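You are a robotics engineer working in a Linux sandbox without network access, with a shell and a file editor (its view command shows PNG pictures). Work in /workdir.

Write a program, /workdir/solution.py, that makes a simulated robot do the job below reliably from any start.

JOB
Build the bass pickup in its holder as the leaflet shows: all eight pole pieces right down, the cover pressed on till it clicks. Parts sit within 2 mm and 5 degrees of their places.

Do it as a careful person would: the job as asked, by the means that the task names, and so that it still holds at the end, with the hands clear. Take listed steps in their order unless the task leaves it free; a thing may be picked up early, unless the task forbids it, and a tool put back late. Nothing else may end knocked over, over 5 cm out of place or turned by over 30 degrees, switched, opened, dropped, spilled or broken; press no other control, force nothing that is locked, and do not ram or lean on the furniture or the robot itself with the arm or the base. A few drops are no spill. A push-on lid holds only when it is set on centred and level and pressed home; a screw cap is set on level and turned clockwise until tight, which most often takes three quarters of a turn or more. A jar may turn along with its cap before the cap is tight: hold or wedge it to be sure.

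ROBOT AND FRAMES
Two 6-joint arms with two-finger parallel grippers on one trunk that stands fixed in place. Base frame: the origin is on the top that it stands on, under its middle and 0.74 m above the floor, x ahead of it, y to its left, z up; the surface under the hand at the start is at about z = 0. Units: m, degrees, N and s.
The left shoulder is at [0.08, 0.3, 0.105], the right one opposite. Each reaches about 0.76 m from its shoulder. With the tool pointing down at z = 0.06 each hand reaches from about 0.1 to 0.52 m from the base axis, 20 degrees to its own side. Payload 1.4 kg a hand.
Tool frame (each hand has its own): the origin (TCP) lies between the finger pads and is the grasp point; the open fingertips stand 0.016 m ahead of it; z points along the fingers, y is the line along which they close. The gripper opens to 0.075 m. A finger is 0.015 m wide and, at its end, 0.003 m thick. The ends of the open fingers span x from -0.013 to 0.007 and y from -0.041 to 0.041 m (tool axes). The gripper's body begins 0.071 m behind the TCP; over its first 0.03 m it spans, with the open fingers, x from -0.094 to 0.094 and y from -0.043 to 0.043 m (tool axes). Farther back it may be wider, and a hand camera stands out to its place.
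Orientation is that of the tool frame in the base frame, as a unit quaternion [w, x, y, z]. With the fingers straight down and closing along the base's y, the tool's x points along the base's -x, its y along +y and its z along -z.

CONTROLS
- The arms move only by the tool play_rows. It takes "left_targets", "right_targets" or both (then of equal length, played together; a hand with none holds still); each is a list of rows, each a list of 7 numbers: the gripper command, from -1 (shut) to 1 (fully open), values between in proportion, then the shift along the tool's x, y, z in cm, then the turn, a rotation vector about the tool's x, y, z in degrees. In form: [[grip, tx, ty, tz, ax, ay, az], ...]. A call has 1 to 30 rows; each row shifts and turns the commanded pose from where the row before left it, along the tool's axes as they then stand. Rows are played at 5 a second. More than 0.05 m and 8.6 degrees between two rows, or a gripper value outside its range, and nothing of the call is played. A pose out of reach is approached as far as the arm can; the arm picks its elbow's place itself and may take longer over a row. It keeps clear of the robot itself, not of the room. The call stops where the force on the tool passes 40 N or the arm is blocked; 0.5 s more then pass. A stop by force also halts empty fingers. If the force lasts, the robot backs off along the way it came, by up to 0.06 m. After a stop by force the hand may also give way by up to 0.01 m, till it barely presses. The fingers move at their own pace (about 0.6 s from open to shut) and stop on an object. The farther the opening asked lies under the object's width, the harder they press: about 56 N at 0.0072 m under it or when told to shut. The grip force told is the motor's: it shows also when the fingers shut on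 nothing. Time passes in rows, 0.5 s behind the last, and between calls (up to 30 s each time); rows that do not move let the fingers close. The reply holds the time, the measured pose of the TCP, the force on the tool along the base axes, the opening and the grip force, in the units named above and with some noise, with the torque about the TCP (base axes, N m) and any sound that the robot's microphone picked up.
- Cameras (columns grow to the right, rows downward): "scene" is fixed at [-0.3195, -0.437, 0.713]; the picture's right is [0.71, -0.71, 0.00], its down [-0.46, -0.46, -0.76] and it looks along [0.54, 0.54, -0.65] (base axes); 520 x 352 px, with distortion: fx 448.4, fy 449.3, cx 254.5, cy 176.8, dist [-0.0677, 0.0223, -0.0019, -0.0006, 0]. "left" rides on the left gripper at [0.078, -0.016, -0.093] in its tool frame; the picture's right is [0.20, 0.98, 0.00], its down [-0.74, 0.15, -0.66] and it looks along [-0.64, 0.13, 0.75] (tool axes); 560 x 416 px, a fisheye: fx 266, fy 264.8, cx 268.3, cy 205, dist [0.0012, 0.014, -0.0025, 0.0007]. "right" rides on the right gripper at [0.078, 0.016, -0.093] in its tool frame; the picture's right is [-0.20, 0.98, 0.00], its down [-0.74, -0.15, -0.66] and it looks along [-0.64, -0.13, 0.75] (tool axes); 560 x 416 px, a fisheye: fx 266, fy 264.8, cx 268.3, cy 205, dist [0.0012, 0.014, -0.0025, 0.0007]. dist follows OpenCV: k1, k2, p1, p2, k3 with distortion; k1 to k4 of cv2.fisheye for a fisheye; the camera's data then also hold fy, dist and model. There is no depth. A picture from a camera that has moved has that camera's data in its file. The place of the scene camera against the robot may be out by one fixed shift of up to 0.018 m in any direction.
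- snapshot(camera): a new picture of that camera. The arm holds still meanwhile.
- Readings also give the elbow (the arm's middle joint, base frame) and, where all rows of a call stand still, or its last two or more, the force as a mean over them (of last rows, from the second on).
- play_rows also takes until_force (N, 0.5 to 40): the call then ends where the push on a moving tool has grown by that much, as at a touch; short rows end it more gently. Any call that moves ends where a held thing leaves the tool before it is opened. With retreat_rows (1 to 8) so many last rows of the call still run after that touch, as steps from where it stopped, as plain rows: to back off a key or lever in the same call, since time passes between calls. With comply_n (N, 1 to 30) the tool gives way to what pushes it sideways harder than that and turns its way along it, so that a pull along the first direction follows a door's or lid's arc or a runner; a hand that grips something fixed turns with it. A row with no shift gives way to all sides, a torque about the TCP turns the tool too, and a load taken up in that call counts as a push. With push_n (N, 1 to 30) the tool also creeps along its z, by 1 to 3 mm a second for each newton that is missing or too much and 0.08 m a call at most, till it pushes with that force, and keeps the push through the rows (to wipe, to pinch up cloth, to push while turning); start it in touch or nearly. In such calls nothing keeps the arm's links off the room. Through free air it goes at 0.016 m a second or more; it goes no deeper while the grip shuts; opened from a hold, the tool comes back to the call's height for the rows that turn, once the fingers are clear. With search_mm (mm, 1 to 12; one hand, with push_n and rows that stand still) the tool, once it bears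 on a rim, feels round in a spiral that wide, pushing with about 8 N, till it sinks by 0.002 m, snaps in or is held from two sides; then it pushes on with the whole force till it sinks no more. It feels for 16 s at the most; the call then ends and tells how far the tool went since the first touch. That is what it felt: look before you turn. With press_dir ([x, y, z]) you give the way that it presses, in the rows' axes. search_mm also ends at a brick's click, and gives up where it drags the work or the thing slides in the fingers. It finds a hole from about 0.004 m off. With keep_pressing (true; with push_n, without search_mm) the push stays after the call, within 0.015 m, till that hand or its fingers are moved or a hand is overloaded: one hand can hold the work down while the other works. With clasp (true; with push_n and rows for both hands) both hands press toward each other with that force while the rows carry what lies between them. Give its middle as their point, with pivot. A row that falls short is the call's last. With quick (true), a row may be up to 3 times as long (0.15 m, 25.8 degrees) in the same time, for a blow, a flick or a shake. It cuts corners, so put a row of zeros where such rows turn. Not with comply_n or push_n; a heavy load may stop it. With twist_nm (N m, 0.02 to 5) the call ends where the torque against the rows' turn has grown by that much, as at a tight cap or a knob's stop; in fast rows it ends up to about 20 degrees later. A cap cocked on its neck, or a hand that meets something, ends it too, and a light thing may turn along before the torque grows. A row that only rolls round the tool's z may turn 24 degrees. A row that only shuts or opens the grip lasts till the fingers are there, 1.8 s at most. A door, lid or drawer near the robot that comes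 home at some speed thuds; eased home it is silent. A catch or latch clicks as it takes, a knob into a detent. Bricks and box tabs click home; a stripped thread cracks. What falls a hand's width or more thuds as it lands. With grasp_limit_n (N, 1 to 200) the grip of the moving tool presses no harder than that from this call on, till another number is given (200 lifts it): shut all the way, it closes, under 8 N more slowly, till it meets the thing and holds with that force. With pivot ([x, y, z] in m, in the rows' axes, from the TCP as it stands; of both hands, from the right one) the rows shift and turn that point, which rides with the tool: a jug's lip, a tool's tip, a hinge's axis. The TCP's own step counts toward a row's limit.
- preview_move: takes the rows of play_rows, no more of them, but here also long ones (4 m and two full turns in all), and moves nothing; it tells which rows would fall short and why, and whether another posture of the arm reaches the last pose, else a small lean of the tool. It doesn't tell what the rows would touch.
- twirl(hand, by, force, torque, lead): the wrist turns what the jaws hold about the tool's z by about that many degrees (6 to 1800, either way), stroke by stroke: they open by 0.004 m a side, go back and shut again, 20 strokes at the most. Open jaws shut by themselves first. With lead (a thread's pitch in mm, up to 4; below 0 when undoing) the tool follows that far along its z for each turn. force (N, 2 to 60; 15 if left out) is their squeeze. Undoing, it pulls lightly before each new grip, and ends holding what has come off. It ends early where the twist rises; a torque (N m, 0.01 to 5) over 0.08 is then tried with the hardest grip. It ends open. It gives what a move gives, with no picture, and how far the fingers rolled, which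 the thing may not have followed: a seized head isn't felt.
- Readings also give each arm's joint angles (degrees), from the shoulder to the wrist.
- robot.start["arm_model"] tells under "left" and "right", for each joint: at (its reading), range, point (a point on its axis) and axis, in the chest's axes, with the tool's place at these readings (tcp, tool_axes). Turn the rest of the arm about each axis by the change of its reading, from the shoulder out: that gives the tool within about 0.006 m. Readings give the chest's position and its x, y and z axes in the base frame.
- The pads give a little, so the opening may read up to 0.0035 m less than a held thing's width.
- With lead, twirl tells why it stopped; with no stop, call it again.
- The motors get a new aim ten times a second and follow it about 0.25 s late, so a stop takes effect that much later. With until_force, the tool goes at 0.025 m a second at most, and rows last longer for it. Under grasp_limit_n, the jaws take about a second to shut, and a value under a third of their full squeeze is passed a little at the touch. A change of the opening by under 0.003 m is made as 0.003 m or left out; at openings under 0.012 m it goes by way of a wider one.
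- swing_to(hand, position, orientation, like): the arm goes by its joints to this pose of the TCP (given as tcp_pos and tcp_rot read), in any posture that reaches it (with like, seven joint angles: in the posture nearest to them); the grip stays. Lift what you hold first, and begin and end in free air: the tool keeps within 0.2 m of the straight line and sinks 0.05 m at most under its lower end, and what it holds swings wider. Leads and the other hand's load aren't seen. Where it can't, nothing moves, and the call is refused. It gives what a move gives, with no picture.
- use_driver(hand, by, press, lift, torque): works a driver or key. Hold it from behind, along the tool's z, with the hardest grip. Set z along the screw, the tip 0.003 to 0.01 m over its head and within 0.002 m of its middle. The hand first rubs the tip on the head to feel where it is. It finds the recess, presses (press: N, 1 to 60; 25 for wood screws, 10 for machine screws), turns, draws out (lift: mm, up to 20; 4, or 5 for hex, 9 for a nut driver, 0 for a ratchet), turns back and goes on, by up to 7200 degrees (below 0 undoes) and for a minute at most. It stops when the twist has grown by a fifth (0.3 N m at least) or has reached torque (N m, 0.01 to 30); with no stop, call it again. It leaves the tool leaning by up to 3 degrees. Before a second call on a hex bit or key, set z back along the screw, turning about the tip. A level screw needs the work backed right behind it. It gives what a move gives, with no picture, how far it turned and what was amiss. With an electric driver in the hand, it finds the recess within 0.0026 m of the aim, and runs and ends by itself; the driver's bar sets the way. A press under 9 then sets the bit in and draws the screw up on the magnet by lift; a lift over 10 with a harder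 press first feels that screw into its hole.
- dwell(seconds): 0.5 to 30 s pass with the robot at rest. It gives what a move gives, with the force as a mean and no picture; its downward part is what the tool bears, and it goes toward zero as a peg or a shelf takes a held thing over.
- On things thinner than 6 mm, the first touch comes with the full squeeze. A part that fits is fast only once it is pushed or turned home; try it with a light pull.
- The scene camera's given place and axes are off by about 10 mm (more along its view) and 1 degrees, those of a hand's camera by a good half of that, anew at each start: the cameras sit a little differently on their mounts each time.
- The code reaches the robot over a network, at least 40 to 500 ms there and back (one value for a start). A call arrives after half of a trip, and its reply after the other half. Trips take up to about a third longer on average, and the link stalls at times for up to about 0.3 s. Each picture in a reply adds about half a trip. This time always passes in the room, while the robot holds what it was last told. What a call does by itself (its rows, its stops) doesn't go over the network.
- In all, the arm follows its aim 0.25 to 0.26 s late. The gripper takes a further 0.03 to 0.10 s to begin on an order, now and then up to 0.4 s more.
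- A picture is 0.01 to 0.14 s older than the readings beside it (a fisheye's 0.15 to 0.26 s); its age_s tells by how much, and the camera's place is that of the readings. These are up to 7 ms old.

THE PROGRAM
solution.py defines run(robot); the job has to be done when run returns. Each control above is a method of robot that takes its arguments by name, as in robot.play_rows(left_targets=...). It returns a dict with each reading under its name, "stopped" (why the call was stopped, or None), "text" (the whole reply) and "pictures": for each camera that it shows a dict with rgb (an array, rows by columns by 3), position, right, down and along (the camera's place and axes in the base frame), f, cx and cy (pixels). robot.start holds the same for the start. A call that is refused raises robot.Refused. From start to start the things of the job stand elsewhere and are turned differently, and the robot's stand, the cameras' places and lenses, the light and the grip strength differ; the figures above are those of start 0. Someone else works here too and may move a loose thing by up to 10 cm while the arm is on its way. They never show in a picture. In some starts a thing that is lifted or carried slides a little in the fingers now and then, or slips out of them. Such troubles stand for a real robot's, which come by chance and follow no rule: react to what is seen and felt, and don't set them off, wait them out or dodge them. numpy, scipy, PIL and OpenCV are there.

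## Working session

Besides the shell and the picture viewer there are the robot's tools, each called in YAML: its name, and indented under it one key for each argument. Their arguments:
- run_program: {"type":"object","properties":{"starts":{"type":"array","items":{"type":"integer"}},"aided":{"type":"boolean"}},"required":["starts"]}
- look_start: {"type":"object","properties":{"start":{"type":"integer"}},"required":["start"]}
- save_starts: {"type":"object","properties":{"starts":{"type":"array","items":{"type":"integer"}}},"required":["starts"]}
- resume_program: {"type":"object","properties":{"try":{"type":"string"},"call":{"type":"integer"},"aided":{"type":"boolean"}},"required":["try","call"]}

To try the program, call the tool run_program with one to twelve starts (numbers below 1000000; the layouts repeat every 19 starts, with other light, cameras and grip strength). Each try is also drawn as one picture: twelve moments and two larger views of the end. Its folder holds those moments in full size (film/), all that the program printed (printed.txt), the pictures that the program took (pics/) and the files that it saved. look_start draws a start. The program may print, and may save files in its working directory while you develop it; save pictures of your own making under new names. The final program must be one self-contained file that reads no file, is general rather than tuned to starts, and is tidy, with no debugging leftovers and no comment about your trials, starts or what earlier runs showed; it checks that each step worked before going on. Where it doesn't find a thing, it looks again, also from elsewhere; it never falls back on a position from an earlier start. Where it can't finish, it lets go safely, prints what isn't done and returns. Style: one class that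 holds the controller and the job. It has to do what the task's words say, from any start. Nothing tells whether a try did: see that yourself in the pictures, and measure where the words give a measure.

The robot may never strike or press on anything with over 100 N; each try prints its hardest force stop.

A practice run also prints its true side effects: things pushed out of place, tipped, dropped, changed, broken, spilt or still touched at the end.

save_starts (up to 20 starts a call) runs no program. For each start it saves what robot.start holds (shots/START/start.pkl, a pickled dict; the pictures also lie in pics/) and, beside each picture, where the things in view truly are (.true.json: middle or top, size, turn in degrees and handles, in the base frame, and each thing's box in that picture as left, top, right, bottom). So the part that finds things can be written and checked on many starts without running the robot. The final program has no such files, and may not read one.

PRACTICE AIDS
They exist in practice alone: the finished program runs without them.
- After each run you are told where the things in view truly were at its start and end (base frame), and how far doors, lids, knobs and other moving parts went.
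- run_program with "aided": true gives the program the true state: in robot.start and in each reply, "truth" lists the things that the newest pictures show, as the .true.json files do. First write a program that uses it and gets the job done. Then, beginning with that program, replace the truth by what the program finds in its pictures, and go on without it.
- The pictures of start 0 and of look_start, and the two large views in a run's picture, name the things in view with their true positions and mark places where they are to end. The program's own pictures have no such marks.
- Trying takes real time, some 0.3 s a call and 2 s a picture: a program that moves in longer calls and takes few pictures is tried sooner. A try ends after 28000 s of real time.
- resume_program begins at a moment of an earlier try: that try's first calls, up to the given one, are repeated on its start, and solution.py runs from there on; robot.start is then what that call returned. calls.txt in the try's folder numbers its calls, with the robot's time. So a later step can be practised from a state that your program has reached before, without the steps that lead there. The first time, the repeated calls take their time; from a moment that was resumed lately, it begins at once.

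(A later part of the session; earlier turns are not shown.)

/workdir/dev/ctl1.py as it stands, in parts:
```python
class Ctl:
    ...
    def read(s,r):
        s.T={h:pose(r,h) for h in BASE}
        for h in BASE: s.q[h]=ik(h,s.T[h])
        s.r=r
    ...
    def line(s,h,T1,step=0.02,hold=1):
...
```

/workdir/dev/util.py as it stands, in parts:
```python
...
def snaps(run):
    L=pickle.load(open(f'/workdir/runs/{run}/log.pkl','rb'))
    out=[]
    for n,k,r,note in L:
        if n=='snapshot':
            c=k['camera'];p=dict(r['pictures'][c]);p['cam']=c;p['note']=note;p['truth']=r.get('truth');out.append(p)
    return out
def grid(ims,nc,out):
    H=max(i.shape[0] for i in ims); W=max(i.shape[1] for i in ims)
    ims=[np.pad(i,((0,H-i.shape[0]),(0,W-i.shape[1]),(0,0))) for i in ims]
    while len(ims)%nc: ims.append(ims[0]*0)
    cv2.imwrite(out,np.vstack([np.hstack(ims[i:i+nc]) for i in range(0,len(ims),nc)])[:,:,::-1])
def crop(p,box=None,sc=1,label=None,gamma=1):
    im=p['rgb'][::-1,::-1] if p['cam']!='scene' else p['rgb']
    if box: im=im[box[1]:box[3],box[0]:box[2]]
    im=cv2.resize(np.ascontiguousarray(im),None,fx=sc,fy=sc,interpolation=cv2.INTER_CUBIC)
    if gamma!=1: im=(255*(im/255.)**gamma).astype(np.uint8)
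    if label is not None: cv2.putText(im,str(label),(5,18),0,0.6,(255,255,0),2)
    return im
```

View /workdir/tmp/a.png

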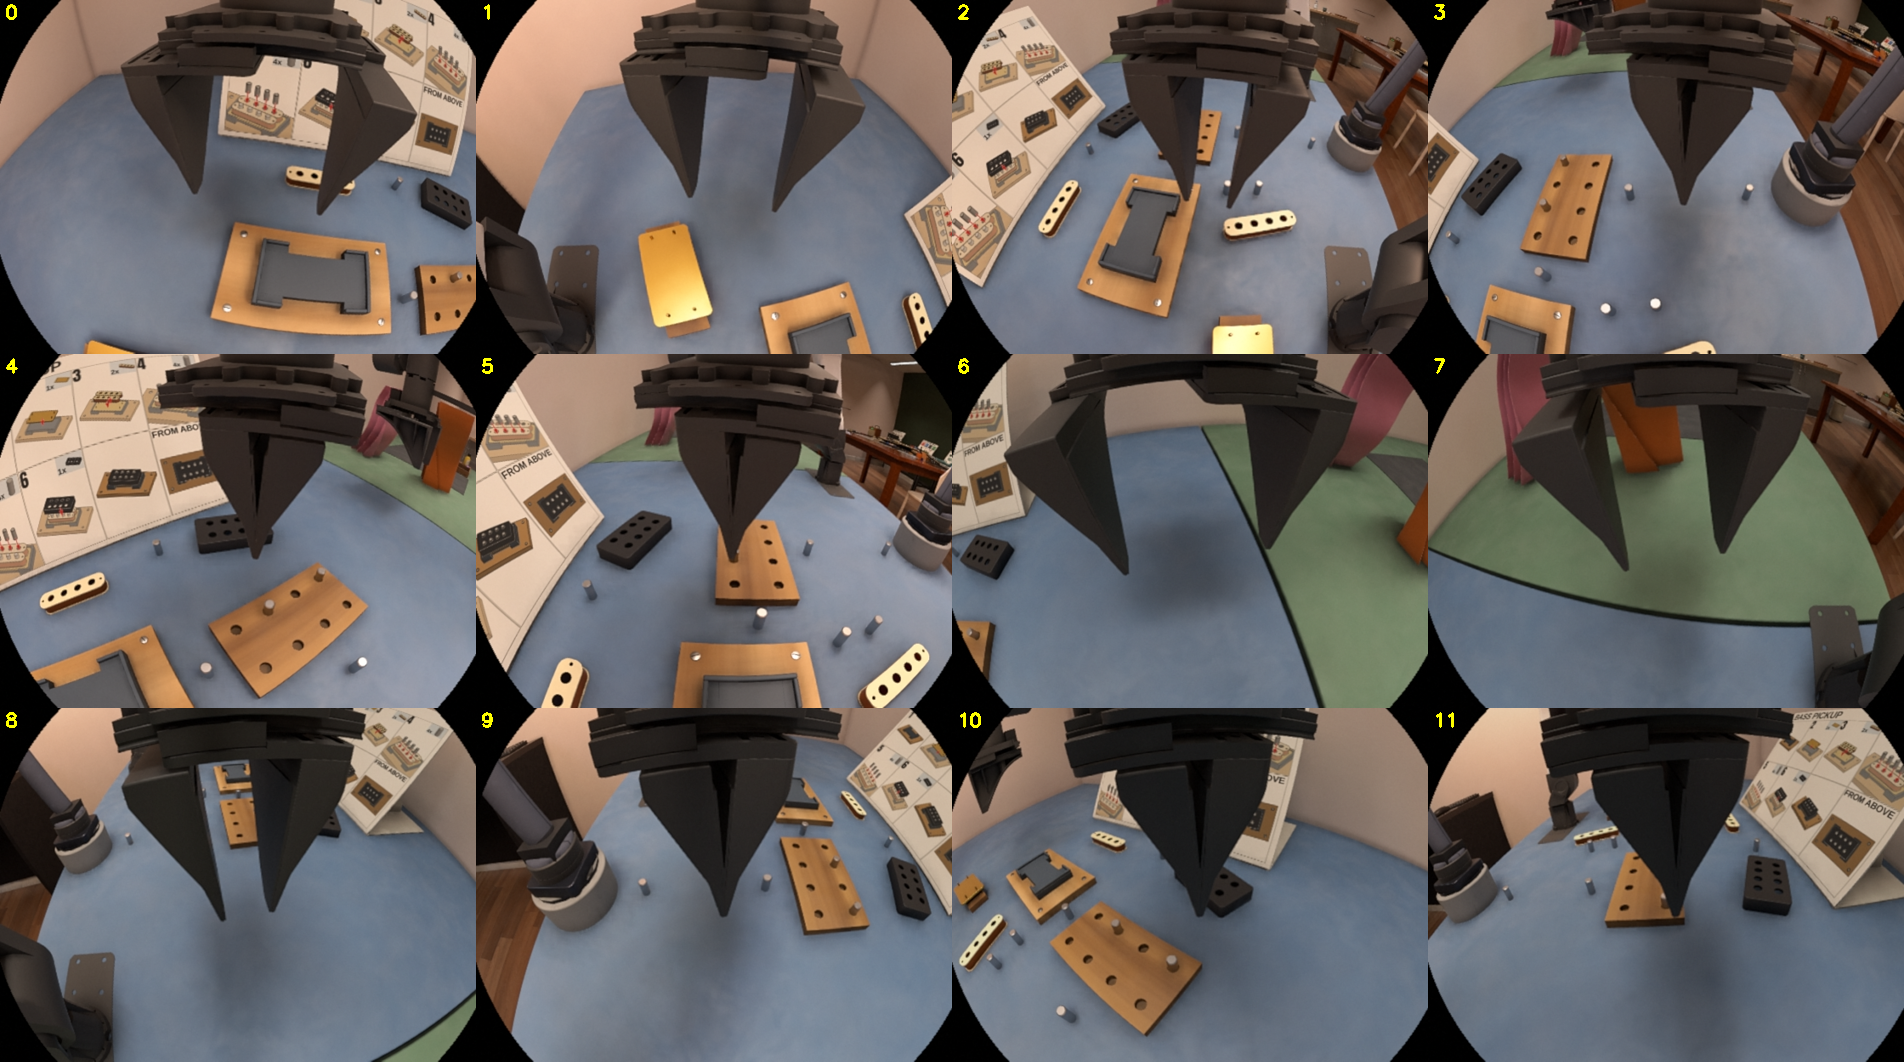

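run_program:
  starts: [10,11,12,13,14,15,16,17,18]
  aided: true

```text
start 10: the program ran to its end; ended at 61 s after 30 calls; force stops 0; side effects: none; picture: runs/008_start10/film.png
truly, at the start (base frame, m): pickup baseplate middle [0.267, 0.195, 0.023], turned -84.0 degrees; pickup coil middle [0.343, 0.135, 0.007], turned -73.0 degrees; pickup coil middle [0.209, 0.003, 0.007], turned 53.0 degrees; pole piece middle [0.234, -0.134, 0.011], turned -168.0 degrees; pole piece middle [0.275, -0.248, 0.015], turned -90.0 degrees; pole piece middle [0.216, -0.281, 0.011], turned 10.0 degrees; pole piece middle [0.319, -0.176, 0.015], turned -90.0 degrees; pole piece middle [0.231, -0.25, 0.011], turned 155.0 degrees; pole piece middle [0.356, -0.219, 0.011], turned 113.0 degrees; pole piece middle [0.319, -0.284, 0.015], turned -90.0 degrees; pickup cover middle [0.405, -0.229, 0.009], turned -90.0 degrees; pole block middle [0.297, -0.23, 0.006], turned -90.0 degrees; plate rest middle [0.267, 0.195, 0.009], turned -84.0 degrees; leaflet middle [0.553, -0.164, 0.133], turned -91.0 degrees
truly, at the end (base frame, m): pickup baseplate middle [0.267, 0.195, 0.023], turned -84.0 degrees; pickup coil middle [0.343, 0.135, 0.007], turned -73.0 degrees; pickup coil middle [0.209, 0.003, 0.007], turned 53.0 degrees; pole piece middle [0.203, -0.201, 0.011], turned -172.0 degrees; pole piece middle [0.234, -0.134, 0.011], turned -168.0 degrees; pole piece middle [0.275, -0.248, 0.015], turned -90.0 degrees; pole piece middle [0.216, -0.281, 0.011], turned 10.0 degrees; pole piece middle [0.319, -0.176, 0.015], turned -90.0 degrees; pole piece middle [0.231, -0.25, 0.011], turned 155.0 degrees; pole piece middle [0.356, -0.219, 0.011],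 turned 113.0 degrees; pole piece middle [0.319, -0.284, 0.015], turned -90.0 degrees; pickup cover middle [0.405, -0.229, 0.009], turned -90.0 degrees; pole block middle [0.297, -0.23, 0.006], turned -90.0 degrees; plate rest middle [0.267, 0.195, 0.009], turned -84.0 degrees; leaflet middle [0.553, -0.164, 0.133], turned -91.0 degrees

start 11: the program ran to its end; ended at 64 s after 30 calls; force stops 0; side effects: none; picture: runs/008_start11/film.png
truly, at the start (base frame, m): pickup baseplate middle [0.268, 0.247, 0.023], turned -67.0 degrees; pickup coil middle [0.359, 0.21, 0.007], turned 104.0 degrees; pickup coil middle [0.432, 0.284, 0.007], turned -86.0 degrees; pole piece middle [0.319, -0.076, 0.015], turned -90.0 degrees; pole piece middle [0.368, -0.065, 0.011], turned 145.0 degrees; pole piece middle [0.319, -0.148, 0.015], turned -90.0 degrees; pole piece middle [0.316, -0.299, 0.011], turned -75.0 degrees; pickup cover middle [0.402, -0.167, 0.009], turned -93.0 degrees; plate rest middle [0.268, 0.247, 0.009], turned -67.0 degrees; pole block middle [0.297, -0.13, 0.006], turned -90.0 degrees; leaflet middle [0.606, 0.053, 0.133], turned -85.0 degrees
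truly, at the end (base frame, m): pickup baseplate middle [0.268, 0.247, 0.023], turned -67.0 degrees; pickup coil middle [0.359, 0.21, 0.007], turned 104.0 degrees; pickup coil middle [0.432, 0.284, 0.007], turned -86.0 degrees; pole piece middle [0.231, 0.051, 0.011], turned -53.0 degrees; pole piece middle [0.185, -0.07, 0.011], turned 114.0 degrees; pole piece middle [0.223, -0.048, 0.011], turned 92.0 degrees; pole piece middle [0.178, -0.202, 0.011], turned -162.0 degrees; pole piece middle [0.319, -0.076, 0.015], turned -90.0 degrees; pole piece middle [0.368, -0.065, 0.011], turned 145.0 degrees; pole piece middle [0.319, -0.148, 0.015], turned -90.0 degrees; pole piece middle [0.316, -0.299, 0.011], turned -75.0 degrees; pickup cover middle [0.402, -0.167, 0.009], turned -93.0 degrees; plate rest middle [0.268, 0.247, 0.009], turned -67.0 degrees; pole block middle [0.297, -0.13, 0.006], turned -90.0 degrees; leaflet middle [0.606, 0.053, 0.133], turned -85.0 degrees

start 12: the program ran to its end; ended at 70 s after 30 calls; force stops 0; side effects: none; picture: runs/008_start12/film.png
truly, at the start (base frame, m): pickup baseplate middle [0.265, 0.239, 0.023], turned -68.0 degrees; pickup coil middle [0.387, 0.205, 0.007], turned -66.0 degrees; pickup coil middle [0.17, 0.153, 0.007], turned -84.0 degrees; pole piece middle [0.168, 0.038, 0.011], turned 39.0 degrees; pole piece middle [0.274, -0.113, 0.015], turned -91.0 degrees; pole piece middle [0.08, -0.068, 0.011], turned 129.0 degrees; pole piece middle [0.231, -0.26, 0.011], turned 27.0 degrees; pole piece middle [0.319, -0.078, 0.015], turned -91.0 degrees; pole piece middle [0.318, -0.114, 0.015], turned -91.0 degrees; pole piece middle [0.317, -0.15, 0.015], turned -91.0 degrees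; pole piece middle [0.316, -0.186, 0.015], turned -91.0 degrees; pickup cover middle [0.43, -0.131, 0.009], turned -76.0 degrees; plate rest middle [0.265, 0.239, 0.009], turned -68.0 degrees; leaflet middle [0.566, 0.157, 0.133], turned -88.0 degrees; pole block middle [0.296, -0.132, 0.006], turned -91.0 degrees
truly, at the end (base frame, m): pickup baseplate middle [0.265, 0.239, 0.023], turned -68.0 degrees; pickup coil middle [0.387, 0.205, 0.007], turned -66.0 degrees; pickup coil middle [0.17, 0.153, 0.007], turned -84.0 degrees; pole piece middle [0.168, 0.038, 0.011], turned 39.0 degrees; pole piece middle [0.274, -0.113, 0.015], turned -91.0 degrees; pole piece middle [0.08, -0.068, 0.011], turned 129.0 degrees; pole piece middle [0.231, -0.26, 0.011], turned 27.0 degrees; pole piece middle [0.319, -0.078, 0.015], turned -91.0 degrees; pole piece middle [0.318, -0.114, 0.015], turned -91.0 degrees; pole piece middle [0.317, -0.15, 0.015], turned -91.0 degrees; pole piece middle [0.316, -0.186, 0.015], turned -91.0 degrees; pickup cover middle [0.43, -0.131, 0.009], turned -76.0 degrees; plate rest middle [0.265, 0.239, 0.009], turned -68.0 degrees; pole block middle [0.296, -0.132, 0.006], turned -91.0 degrees; leaflet middle [0.566, 0.157, 0.133], turned -88.0 degrees

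start 13: the program ran to its end; ended at 67 s after 30 calls; force stops 0; side effects: none; picture: runs/008_start13/film.png
truly, at the start (base frame, m): pickup baseplate middle [0.358, 0.236, 0.023], turned -118.0 degrees; pickup coil middle [0.422, 0.103, 0.007], turned -178.0 degrees; pickup coil middle [0.15, 0.153, 0.007], turned -90.0 degrees; pole piece middle [0.101, -0.005, 0.011], turned 145.0 degrees; pole piece middle [0.275, -0.162, 0.015], turned -90.0 degrees; pole piece middle [0.168, -0.193, 0.011], turned -52.0 degrees; pole piece middle [0.319, -0.126, 0.015], turned -90.0 degrees; pole piece middle [0.319, -0.162, 0.015], turned -90.0 degrees; pole piece middle [0.368, -0.081, 0.011], turned 30.0 degrees; pole piece middle [0.243, -0.27, 0.011], turned 26.0 degrees; pickup cover middle [0.436, -0.162, 0.009], turned -86.0 degrees; plate rest middle [0.358, 0.236, 0.009], turned -118.0 degrees; pole block middle [0.297, -0.18, 0.006], turned -90.0 degrees; leaflet middle [0.596, 0.042, 0.133], turned -85.0 degrees
truly, at the end (base frame, m): pickup baseplate middle [0.358, 0.236, 0.023], turned -118.0 degrees; pickup coil middle [0.422, 0.103, 0.007], turned -178.0 degrees; pickup coil middle [0.15, 0.153, 0.007], turned -90.0 degrees; pole piece middle [0.101, -0.005, 0.011], turned 145.0 degrees; pole piece middle [0.275, -0.162, 0.015], turned -90.0 degrees; pole piece middle [0.168, -0.193, 0.011], turned -52.0 degrees; pole piece middle [0.221, -0.225, 0.011], turned -1.0 degrees; pole piece middle [0.319, -0.126, 0.015], turned -90.0 degrees; pole piece middle [0.319, -0.162, 0.015], turned -90.0 degrees; pole piece middle [0.368, -0.081, 0.011], turned 30.0 degrees; pole piece middle [0.243, -0.27, 0.011], turned 26.0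 degrees; pickup cover middle [0.436, -0.162, 0.009], turned -86.0 degrees; plate rest middle [0.358, 0.236, 0.009], turned -118.0 degrees; pole block middle [0.297, -0.18, 0.006], turned -90.0 degrees; leaflet middle [0.596, 0.042, 0.133], turned -85.0 degrees

start 14: the program ran to its end; ended at 61 s after 30 calls; force stops 0; side effects: none; picture: runs/008_start14/film.png
truly, at the start (base frame, m): pickup baseplate middle [0.242, 0.353, 0.023], turned -70.0 degrees; pickup coil middle [0.401, 0.23, 0.007], turned -17.0 degrees; pole piece middle [0.225, 0.132, 0.011], turned 167.0 degrees; pole piece middle [0.254, -0.099, 0.015], turned -96.0 degrees; pole piece middle [0.172, -0.198, 0.011], turned 77.0 degrees; pole piece middle [0.306, -0.032, 0.015], turned -96.0 degrees; pole piece middle [0.302, -0.068, 0.015], turned -96.0 degrees; pole piece middle [0.323, -0.103, 0.011], turned 23.0 degrees; pole piece middle [0.294, -0.139, 0.015], turned -96.0 degrees; pickup cover middle [0.464, -0.073, 0.009], turned -128.0 degrees; leaflet middle [0.591, 0.232, 0.133], turned -88.0 degrees; plate rest middle [0.242, 0.353, 0.009], turned -70.0 degrees; pole block middle [0.278, -0.083, 0.006], turned -96.0 degrees
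truly, at the end (base frame, m): pickup baseplate middle [0.242, 0.353, 0.023], turned -70.0 degrees; pickup coil middle [0.401, 0.23, 0.007], turned -17.0 degrees; pickup coil middle [0.181, 0.194, 0.007], turned -163.0 degrees; pole piece middle [0.225, 0.132, 0.011], turned 167.0 degrees; pole piece middle [0.085, 0.047, 0.011], turned 170.0 degrees; pole piece middle [0.254, -0.099, 0.015], turned -96.0 degrees; pole piece middle [0.172, -0.198, 0.011], turned 77.0 degrees; pole piece middle [0.306, -0.032, 0.015], turned -96.0 degrees; pole piece middle [0.302, -0.068, 0.015], turned -96.0 degrees; pole piece middle [0.323, -0.103, 0.011], turned 23.0 degrees; pole piece middle [0.294, -0.139, 0.015], turned -96.0 degrees; pickup cover middle [0.464, -0.073, 0.009], turned -128.0 degrees; plate rest middle [0.242, 0.353, 0.009], turned -70.0 degrees; pole block middle [0.278, -0.083, 0.006], turned -96.0 degrees; leaflet middle [0.591, 0.232, 0.133], turned -88.0 degrees

start 15: the program ran to its end; ended at 61 s after 30 calls; force stops 0; side effects: none; picture: runs/008_start15/film.png
truly, at the start (base frame, m): pickup baseplate middle [0.198, 0.173, 0.023], turned -125.0 degrees; pickup coil middle [0.41, -0.073, 0.007], turned 41.0 degrees; pickup coil middle [0.423, 0.055, 0.007], turned 102.0 degrees; pole piece middle [0.224, -0.248, 0.011], turned 64.0 degrees; pole piece middle [0.319, -0.126, 0.015], turned -90.0 degrees; pole piece middle [0.319, -0.162, 0.015], turned -90.0 degrees; pole piece middle [0.319, -0.198, 0.015], turned -90.0 degrees; pole piece middle [0.319, -0.234, 0.015], turned -90.0 degrees; pickup cover middle [0.396, -0.224, 0.009], turned -91.0 degrees; pole block middle [0.297, -0.18, 0.006], turned -90.0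 degrees; plate rest middle [0.198, 0.173, 0.009], turned -125.0 degrees; leaflet middle [0.624, -0.035, 0.133], turned -93.0 degrees
truly, at the end (base frame, m): pickup baseplate middle [0.198, 0.173, 0.023], turned -125.0 degrees; pickup coil middle [0.41, -0.073, 0.007], turned 41.0 degrees; pickup coil middle [0.423, 0.055, 0.007], turned 102.0 degrees; pole piece middle [0.108, -0.053, 0.011], turned 76.0 degrees; pole piece middle [0.158, -0.169, 0.011], turned 49.0 degrees; pole piece middle [0.135, -0.079, 0.011], turned -179.0 degrees; pole piece middle [0.224, -0.248, 0.011], turned 64.0 degrees; pole piece middle [0.319, -0.126, 0.015], turned -90.0 degrees; pole piece middle [0.319, -0.162, 0.015], turned -90.0 degrees; pole piece middle [0.319, -0.198, 0.015], turned -90.0 degrees; pole piece middle [0.319, -0.234, 0.015], turned -90.0 degrees; pickup cover middle [0.396, -0.224, 0.009], turned -91.0 degrees; pole block middle [0.297, -0.18, 0.006], turned -90.0 degrees; plate rest middle [0.198, 0.173, 0.009], turned -125.0 degrees

start 16: the program ran to its end; ended at 60 s after 30 calls; force stops 0; side effects: none; picture: runs/008_start16/film.png
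truly, at the start (base frame, m): pickup baseplate middle [0.228, 0.225, 0.023], turned -69.0 degrees; pickup coil middle [0.178, 0.088, 0.007], turned -131.0 degrees; pickup coil middle [0.363, 0.173, 0.007], turned 114.0 degrees; pole piece middle [0.172, -0.074, 0.011], turned -33.0 degrees; pole piece middle [0.251, -0.172, 0.011], turned 18.0 degrees; pole piece middle [0.068, -0.149, 0.011], turned 145.0 degrees; pole piece middle [0.215, -0.145, 0.011], turned 17.0 degrees; pole piece middle [0.39, 0.003, 0.011], turned 38.0 degrees; pole piece middle [0.319, -0.162, 0.015], turned -90.0 degrees; pole piece middle [0.376, -0.208, 0.011], turned 154.0 degrees; pole piece middle [0.319, -0.234, 0.015], turned -90.0 degrees; pickup cover middle [0.409, -0.123, 0.009], turned -78.0 degrees; pole block middle [0.297, -0.18, 0.006], turned -90.0 degrees; plate rest middle [0.228, 0.225, 0.009], turned -69.0 degrees; leaflet middle [0.593, 0.037, 0.133], turned -98.0 degrees
truly, at the end (base frame, m): pickup baseplate middle [0.228, 0.225, 0.023], turned -69.0 degrees; pickup coil middle [0.178, 0.088, 0.007], turned -131.0 degrees; pickup coil middle [0.363, 0.173, 0.007], turned 114.0 degrees; pole piece middle [0.172, -0.074, 0.011], turned -33.0 degrees; pole piece middle [0.251, -0.172, 0.011], turned 18.0 degrees; pole piece middle [0.068, -0.149, 0.011], turned 145.0 degrees; pole piece middle [0.215, -0.145, 0.011], turned 17.0 degrees; pole piece middle [0.39, 0.003, 0.011], turned 38.0 degrees; pole piece middle [0.319, -0.162, 0.015], turned -90.0 degrees; pole piece middle [0.376, -0.208, 0.011], turned 154.0 degrees; pole piece middle [0.319, -0.234, 0.015], turned -90.0 degrees; pickup cover middle [0.409, -0.123, 0.009], turned -78.0 degrees; plate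 rest middle [0.228, 0.225, 0.009], turned -69.0 degrees; pole block middle [0.297, -0.18, 0.006], turned -90.0 degrees; leaflet middle [0.593, 0.037, 0.133], turned -98.0 degrees

start 17: the program ran to its end; ended at 58 s after 30 calls; force stops 0; side effects: none; picture: runs/008_start17/film.png
truly, at the start (base frame, m): pickup baseplate middle [0.319, 0.36, 0.023], turned -124.0 degrees; pickup coil middle [0.411, 0.143, 0.007], turned -28.0 degrees; pickup coil middle [0.447, 0.209, 0.007], turned -6.0 degrees; pole piece middle [0.147, 0.02, 0.011], turned -32.0 degrees; pole piece middle [0.152, -0.077, 0.011], turned 79.0 degrees; pole piece middle [0.122, -0.045, 0.011], turned 74.0 degrees; pole piece middle [0.107, -0.156, 0.011], turned 174.0 degrees; pole piece middle [0.291, -0.035, 0.015], turned -85.0 degrees; pole piece middle [0.377, -0.082, 0.011], turned -171.0 degrees; pole piece middle [0.42, -0.122, 0.011], turned 153.0 degrees; pole piece middle [0.179, -0.127, 0.011], turned -168.0 degrees; pickup cover middle [0.444, 0.0, 0.009], turned -62.0 degrees; plate rest middle [0.319, 0.36, 0.009], turned -124.0 degrees; leaflet middle [0.618, 0.158, 0.133], turned -88.0 degrees; pole block middle [0.273, -0.091, 0.006], turned -85.0 degrees
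truly, at the end (base frame, m): pickup baseplate middle [0.319, 0.36, 0.023], turned -124.0 degrees; pickup coil middle [0.411, 0.143, 0.007], turned -28.0 degrees; pickup coil middle [0.447, 0.209, 0.007], turned -6.0 degrees; pole piece middle [0.147, 0.02, 0.011], turned -32.0 degrees; pole piece middle [0.152, -0.077, 0.011], turned 79.0 degrees; pole piece middle [0.122, -0.045, 0.011], turned 74.0 degrees; pole piece middle [0.107, -0.156, 0.011], turned 174.0 degrees; pole piece middle [0.291, -0.035, 0.015], turned -85.0 degrees; pole piece middle [0.377, -0.082, 0.011], turned -171.0 degrees; pole piece middle [0.42, -0.122, 0.011], turned 153.0 degrees; pole piece middle [0.179, -0.127, 0.011], turned -168.0 degrees; pickup cover middle [0.444, 0.0, 0.009], turned -62.0 degrees; plate rest middle [0.319, 0.36, 0.009], turned -124.0 degrees; pole block middle [0.273, -0.091, 0.006], turned -85.0 degrees; leaflet middle [0.618, 0.158, 0.133], turned -88.0 degrees

start 18: the program ran to its end; ended at 59 s after 30 calls; force stops 0; side effects: none; picture: runs/008_start18/film.png
truly, at the start (base frame, m): pickup baseplate middle [0.166, 0.064, 0.023], turned -110.0 degrees; pickup coil middle [0.425, -0.012, 0.007], turned 169.0 degrees; pickup coil middle [0.391, 0.101, 0.007], turned 73.0 degrees; pole piece middle [0.153, -0.171, 0.011], turned 7.0 degrees; pole piece middle [0.177, -0.243, 0.011], turned -168.0 degrees; pole piece middle [0.205, -0.393, 0.011], turned -25.0 degrees; pole piece middle [0.319, -0.226, 0.015], turned -90.0 degrees; pole piece middle [0.319, -0.262, 0.015], turned -90.0 degrees; pole piece middle [0.319, -0.298, 0.015], turned -90.0 degrees; pole piece middle [0.417, -0.362, 0.011], turned 16.0 degrees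; pickup cover middle [0.428, -0.256, 0.009], turned -12.0 degrees; pole block middle [0.297, -0.28, 0.006], turned -90.0 degrees; leaflet middle [0.599, -0.14, 0.133], turned -89.0 degrees
truly, at the end (base frame, m): pickup baseplate middle [0.166, 0.064, 0.023], turned -110.0 degrees; pickup coil middle [0.425, -0.012, 0.007], turned 169.0 degrees; pickup coil middle [0.391, 0.101, 0.007], turned 73.0 degrees; pole piece middle [0.153, -0.171, 0.011], turned 7.0 degrees; pole piece middle [0.177, -0.243, 0.011], turned -168.0 degrees; pole piece middle [0.115, -0.216, 0.011], turned -27.0 degrees; pole piece middle [0.205, -0.393, 0.011], turned -25.0 degrees; pole piece middle [0.319, -0.226, 0.015], turned -90.0 degrees; pole piece middle [0.319, -0.262, 0.015], turned -90.0 degrees; pole piece middle [0.319, -0.298, 0.015], turned -90.0 degrees; pole piece middle [0.417, -0.362, 0.011], turned 16.0 degrees; pickup cover middle [0.428, -0.256, 0.009], turned -12.0 degrees; pole block middle [0.297, -0.28, 0.006], turned -90.0 degrees; plate rest middle [0.166, 0.064, 0.009], turned -110.0 degrees; leaflet middle [0.599, -0.14, 0.133], turned -89.0 degrees
```

```bash
cd /workdir; ls runs; cat > tmp/a1.py <<'E'
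exec(open('dev/vis1.py').read())
ims=[]
for st in (3,0,5):
    S=snaps(f'007_start{st}')
    for i in (0,1,2,3):
        ims.append(crop(S[i],(100,40,520,290),1.1,None,0.6))
grid(ims,4,'tmp/a.png')
E
python3 tmp/a1.py
```

```text
002_start1
003_start1
004_start1
005_start1
006_start1
007_start0
007_start1
007_start2
007_start3
007_start4
007_start5
007_start6
007_start7
007_start8
007_start9
008_start10
008_start11
008_start12
008_start13
008_start14
008_start15
008_start16
008_start17
008_start18
```

View /workdir/tmp/a.png

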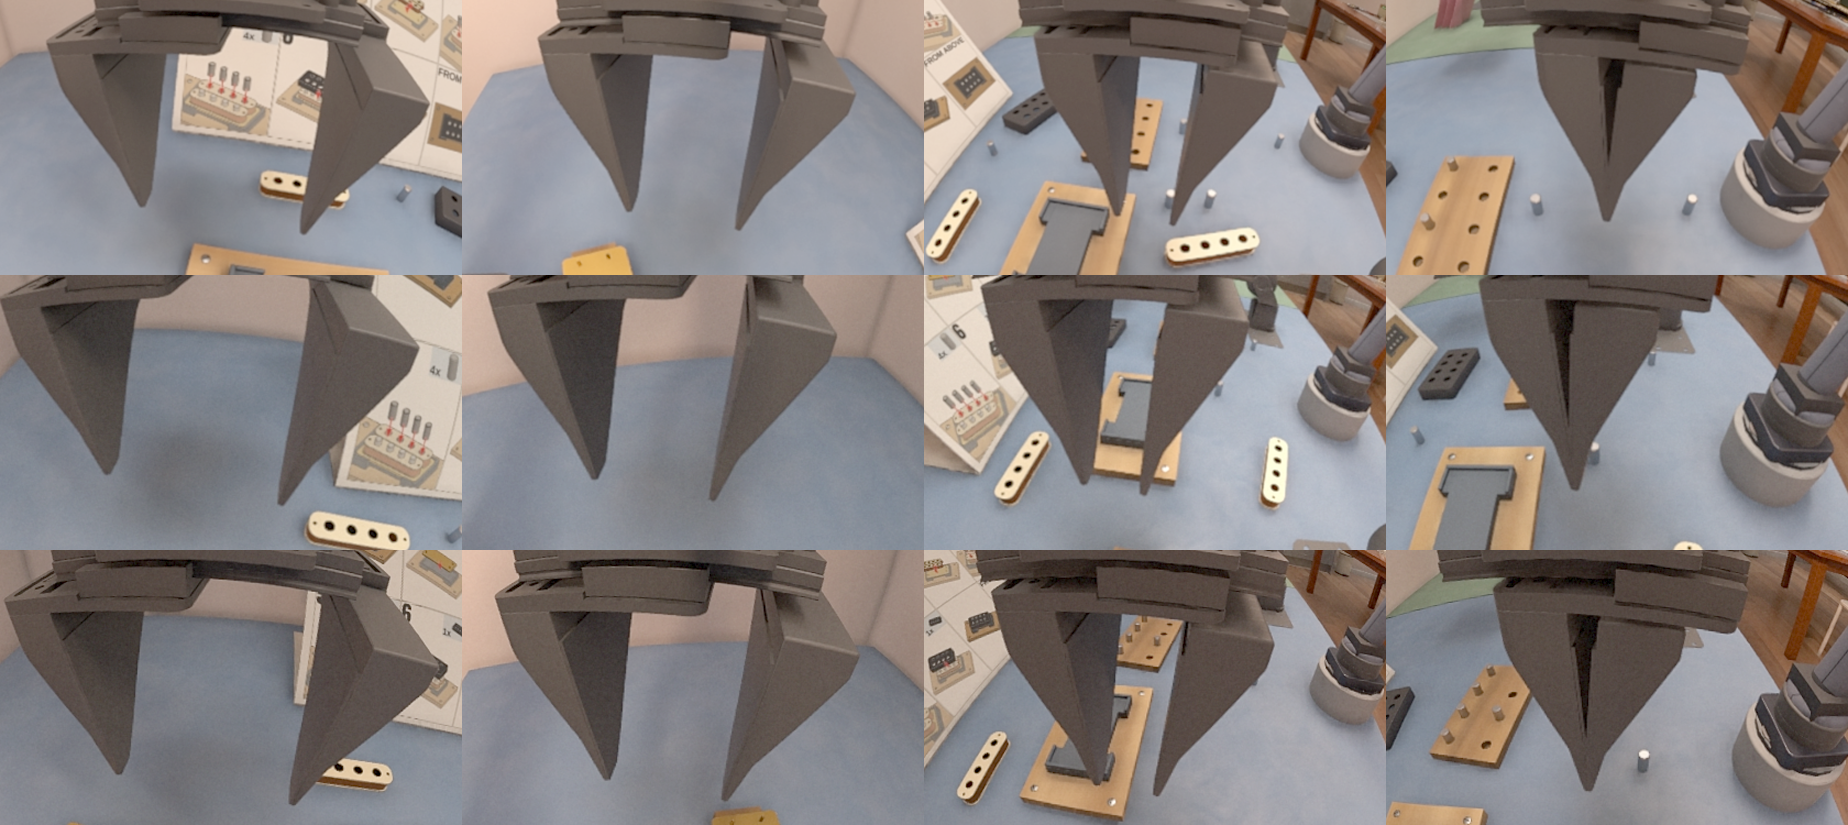

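```bash
cd /workdir; cat > tmp/a1.py <<'E'
exec(open('dev/vis1.py').read())
ims=[]
S=snaps('007_start0')
for i in (1,6):
    b=(100,30,500,290) if i==1 else (40,30,440,290)
    im=crop(S[i],b,2.4,None,0.55)
    for x in range(b[0],b[2],20):
        cv2.line(im,(int((x-b[0])*2.4),0),(int((x-b[0])*2.4),6),(255,255,0),1);cv2.putText(im,str(x),(int((x-b[0])*2.4)-10,18),0,0.35,(255,255,0),1)
    for y in range(b[1]+10,b[3],20):
        cv2.line(im,(0,int((y-b[1])*2.4)),(6,int((y-b[1])*2.4)),(255,255,0),1);cv2.putText(im,str(y),(8,int((y-b[1])*2.4)+4),0,0.35,(255,255,0),1)
    ims.append(im)
S=snaps('006_start1')
g=[p for p in S if isinstance(p['note'][0],tuple)]
ims2=[crop(p,(60,0,540,312),1,None,0.55) for p in g[:4]]
ims.append(np.vstack([np.hstack(ims2[:2]),np.hstack(ims2[2:])]))
grid(ims,2,'tmp/a.png')
E
python3 tmp/a1.py
```

```text
Traceback (most recent call last):
  File "/workdir/tmp/a1.py", line 13, in <module>
    g=[p for p in S if isinstance(p['note'][0],tuple)]
                                  ~~~~~~~~~^^^
TypeError: 'NoneType' object is not subscriptable
```

View /workdir/tmp/a.png

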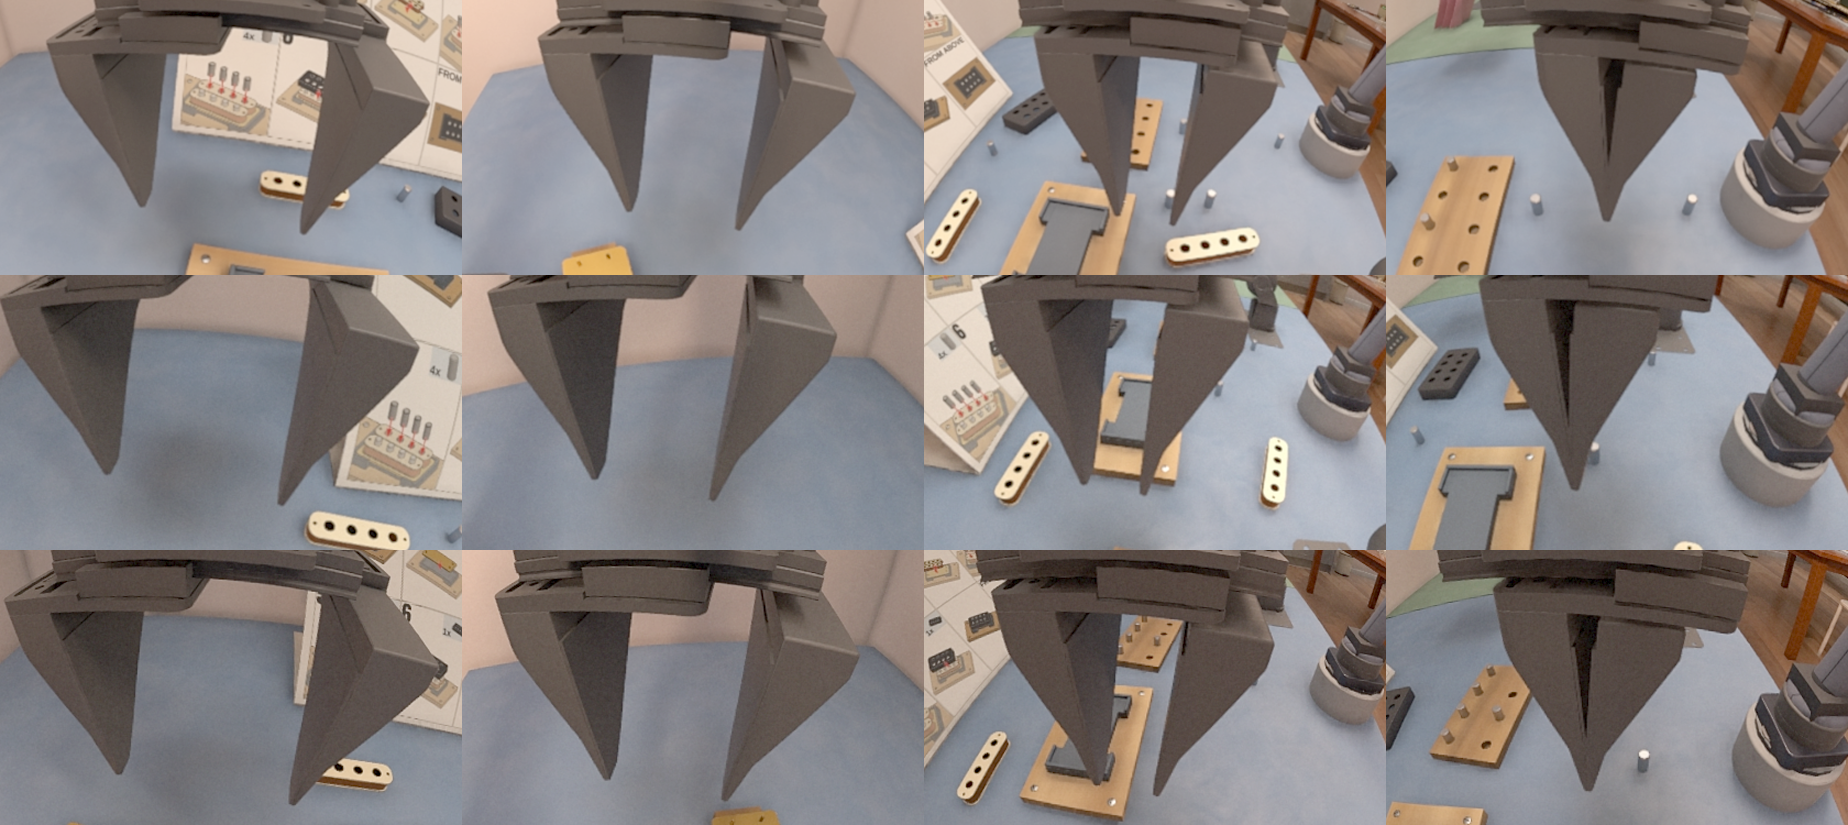

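```bash
cd /workdir; sed -i "s/if isinstance(p\['note'\]\[0\],tuple)/if p['note'] and isinstance(p['note'][0],tuple)/" tmp/a1.py; python3 tmp/a1.py && echo ok
```

```text
ok
```

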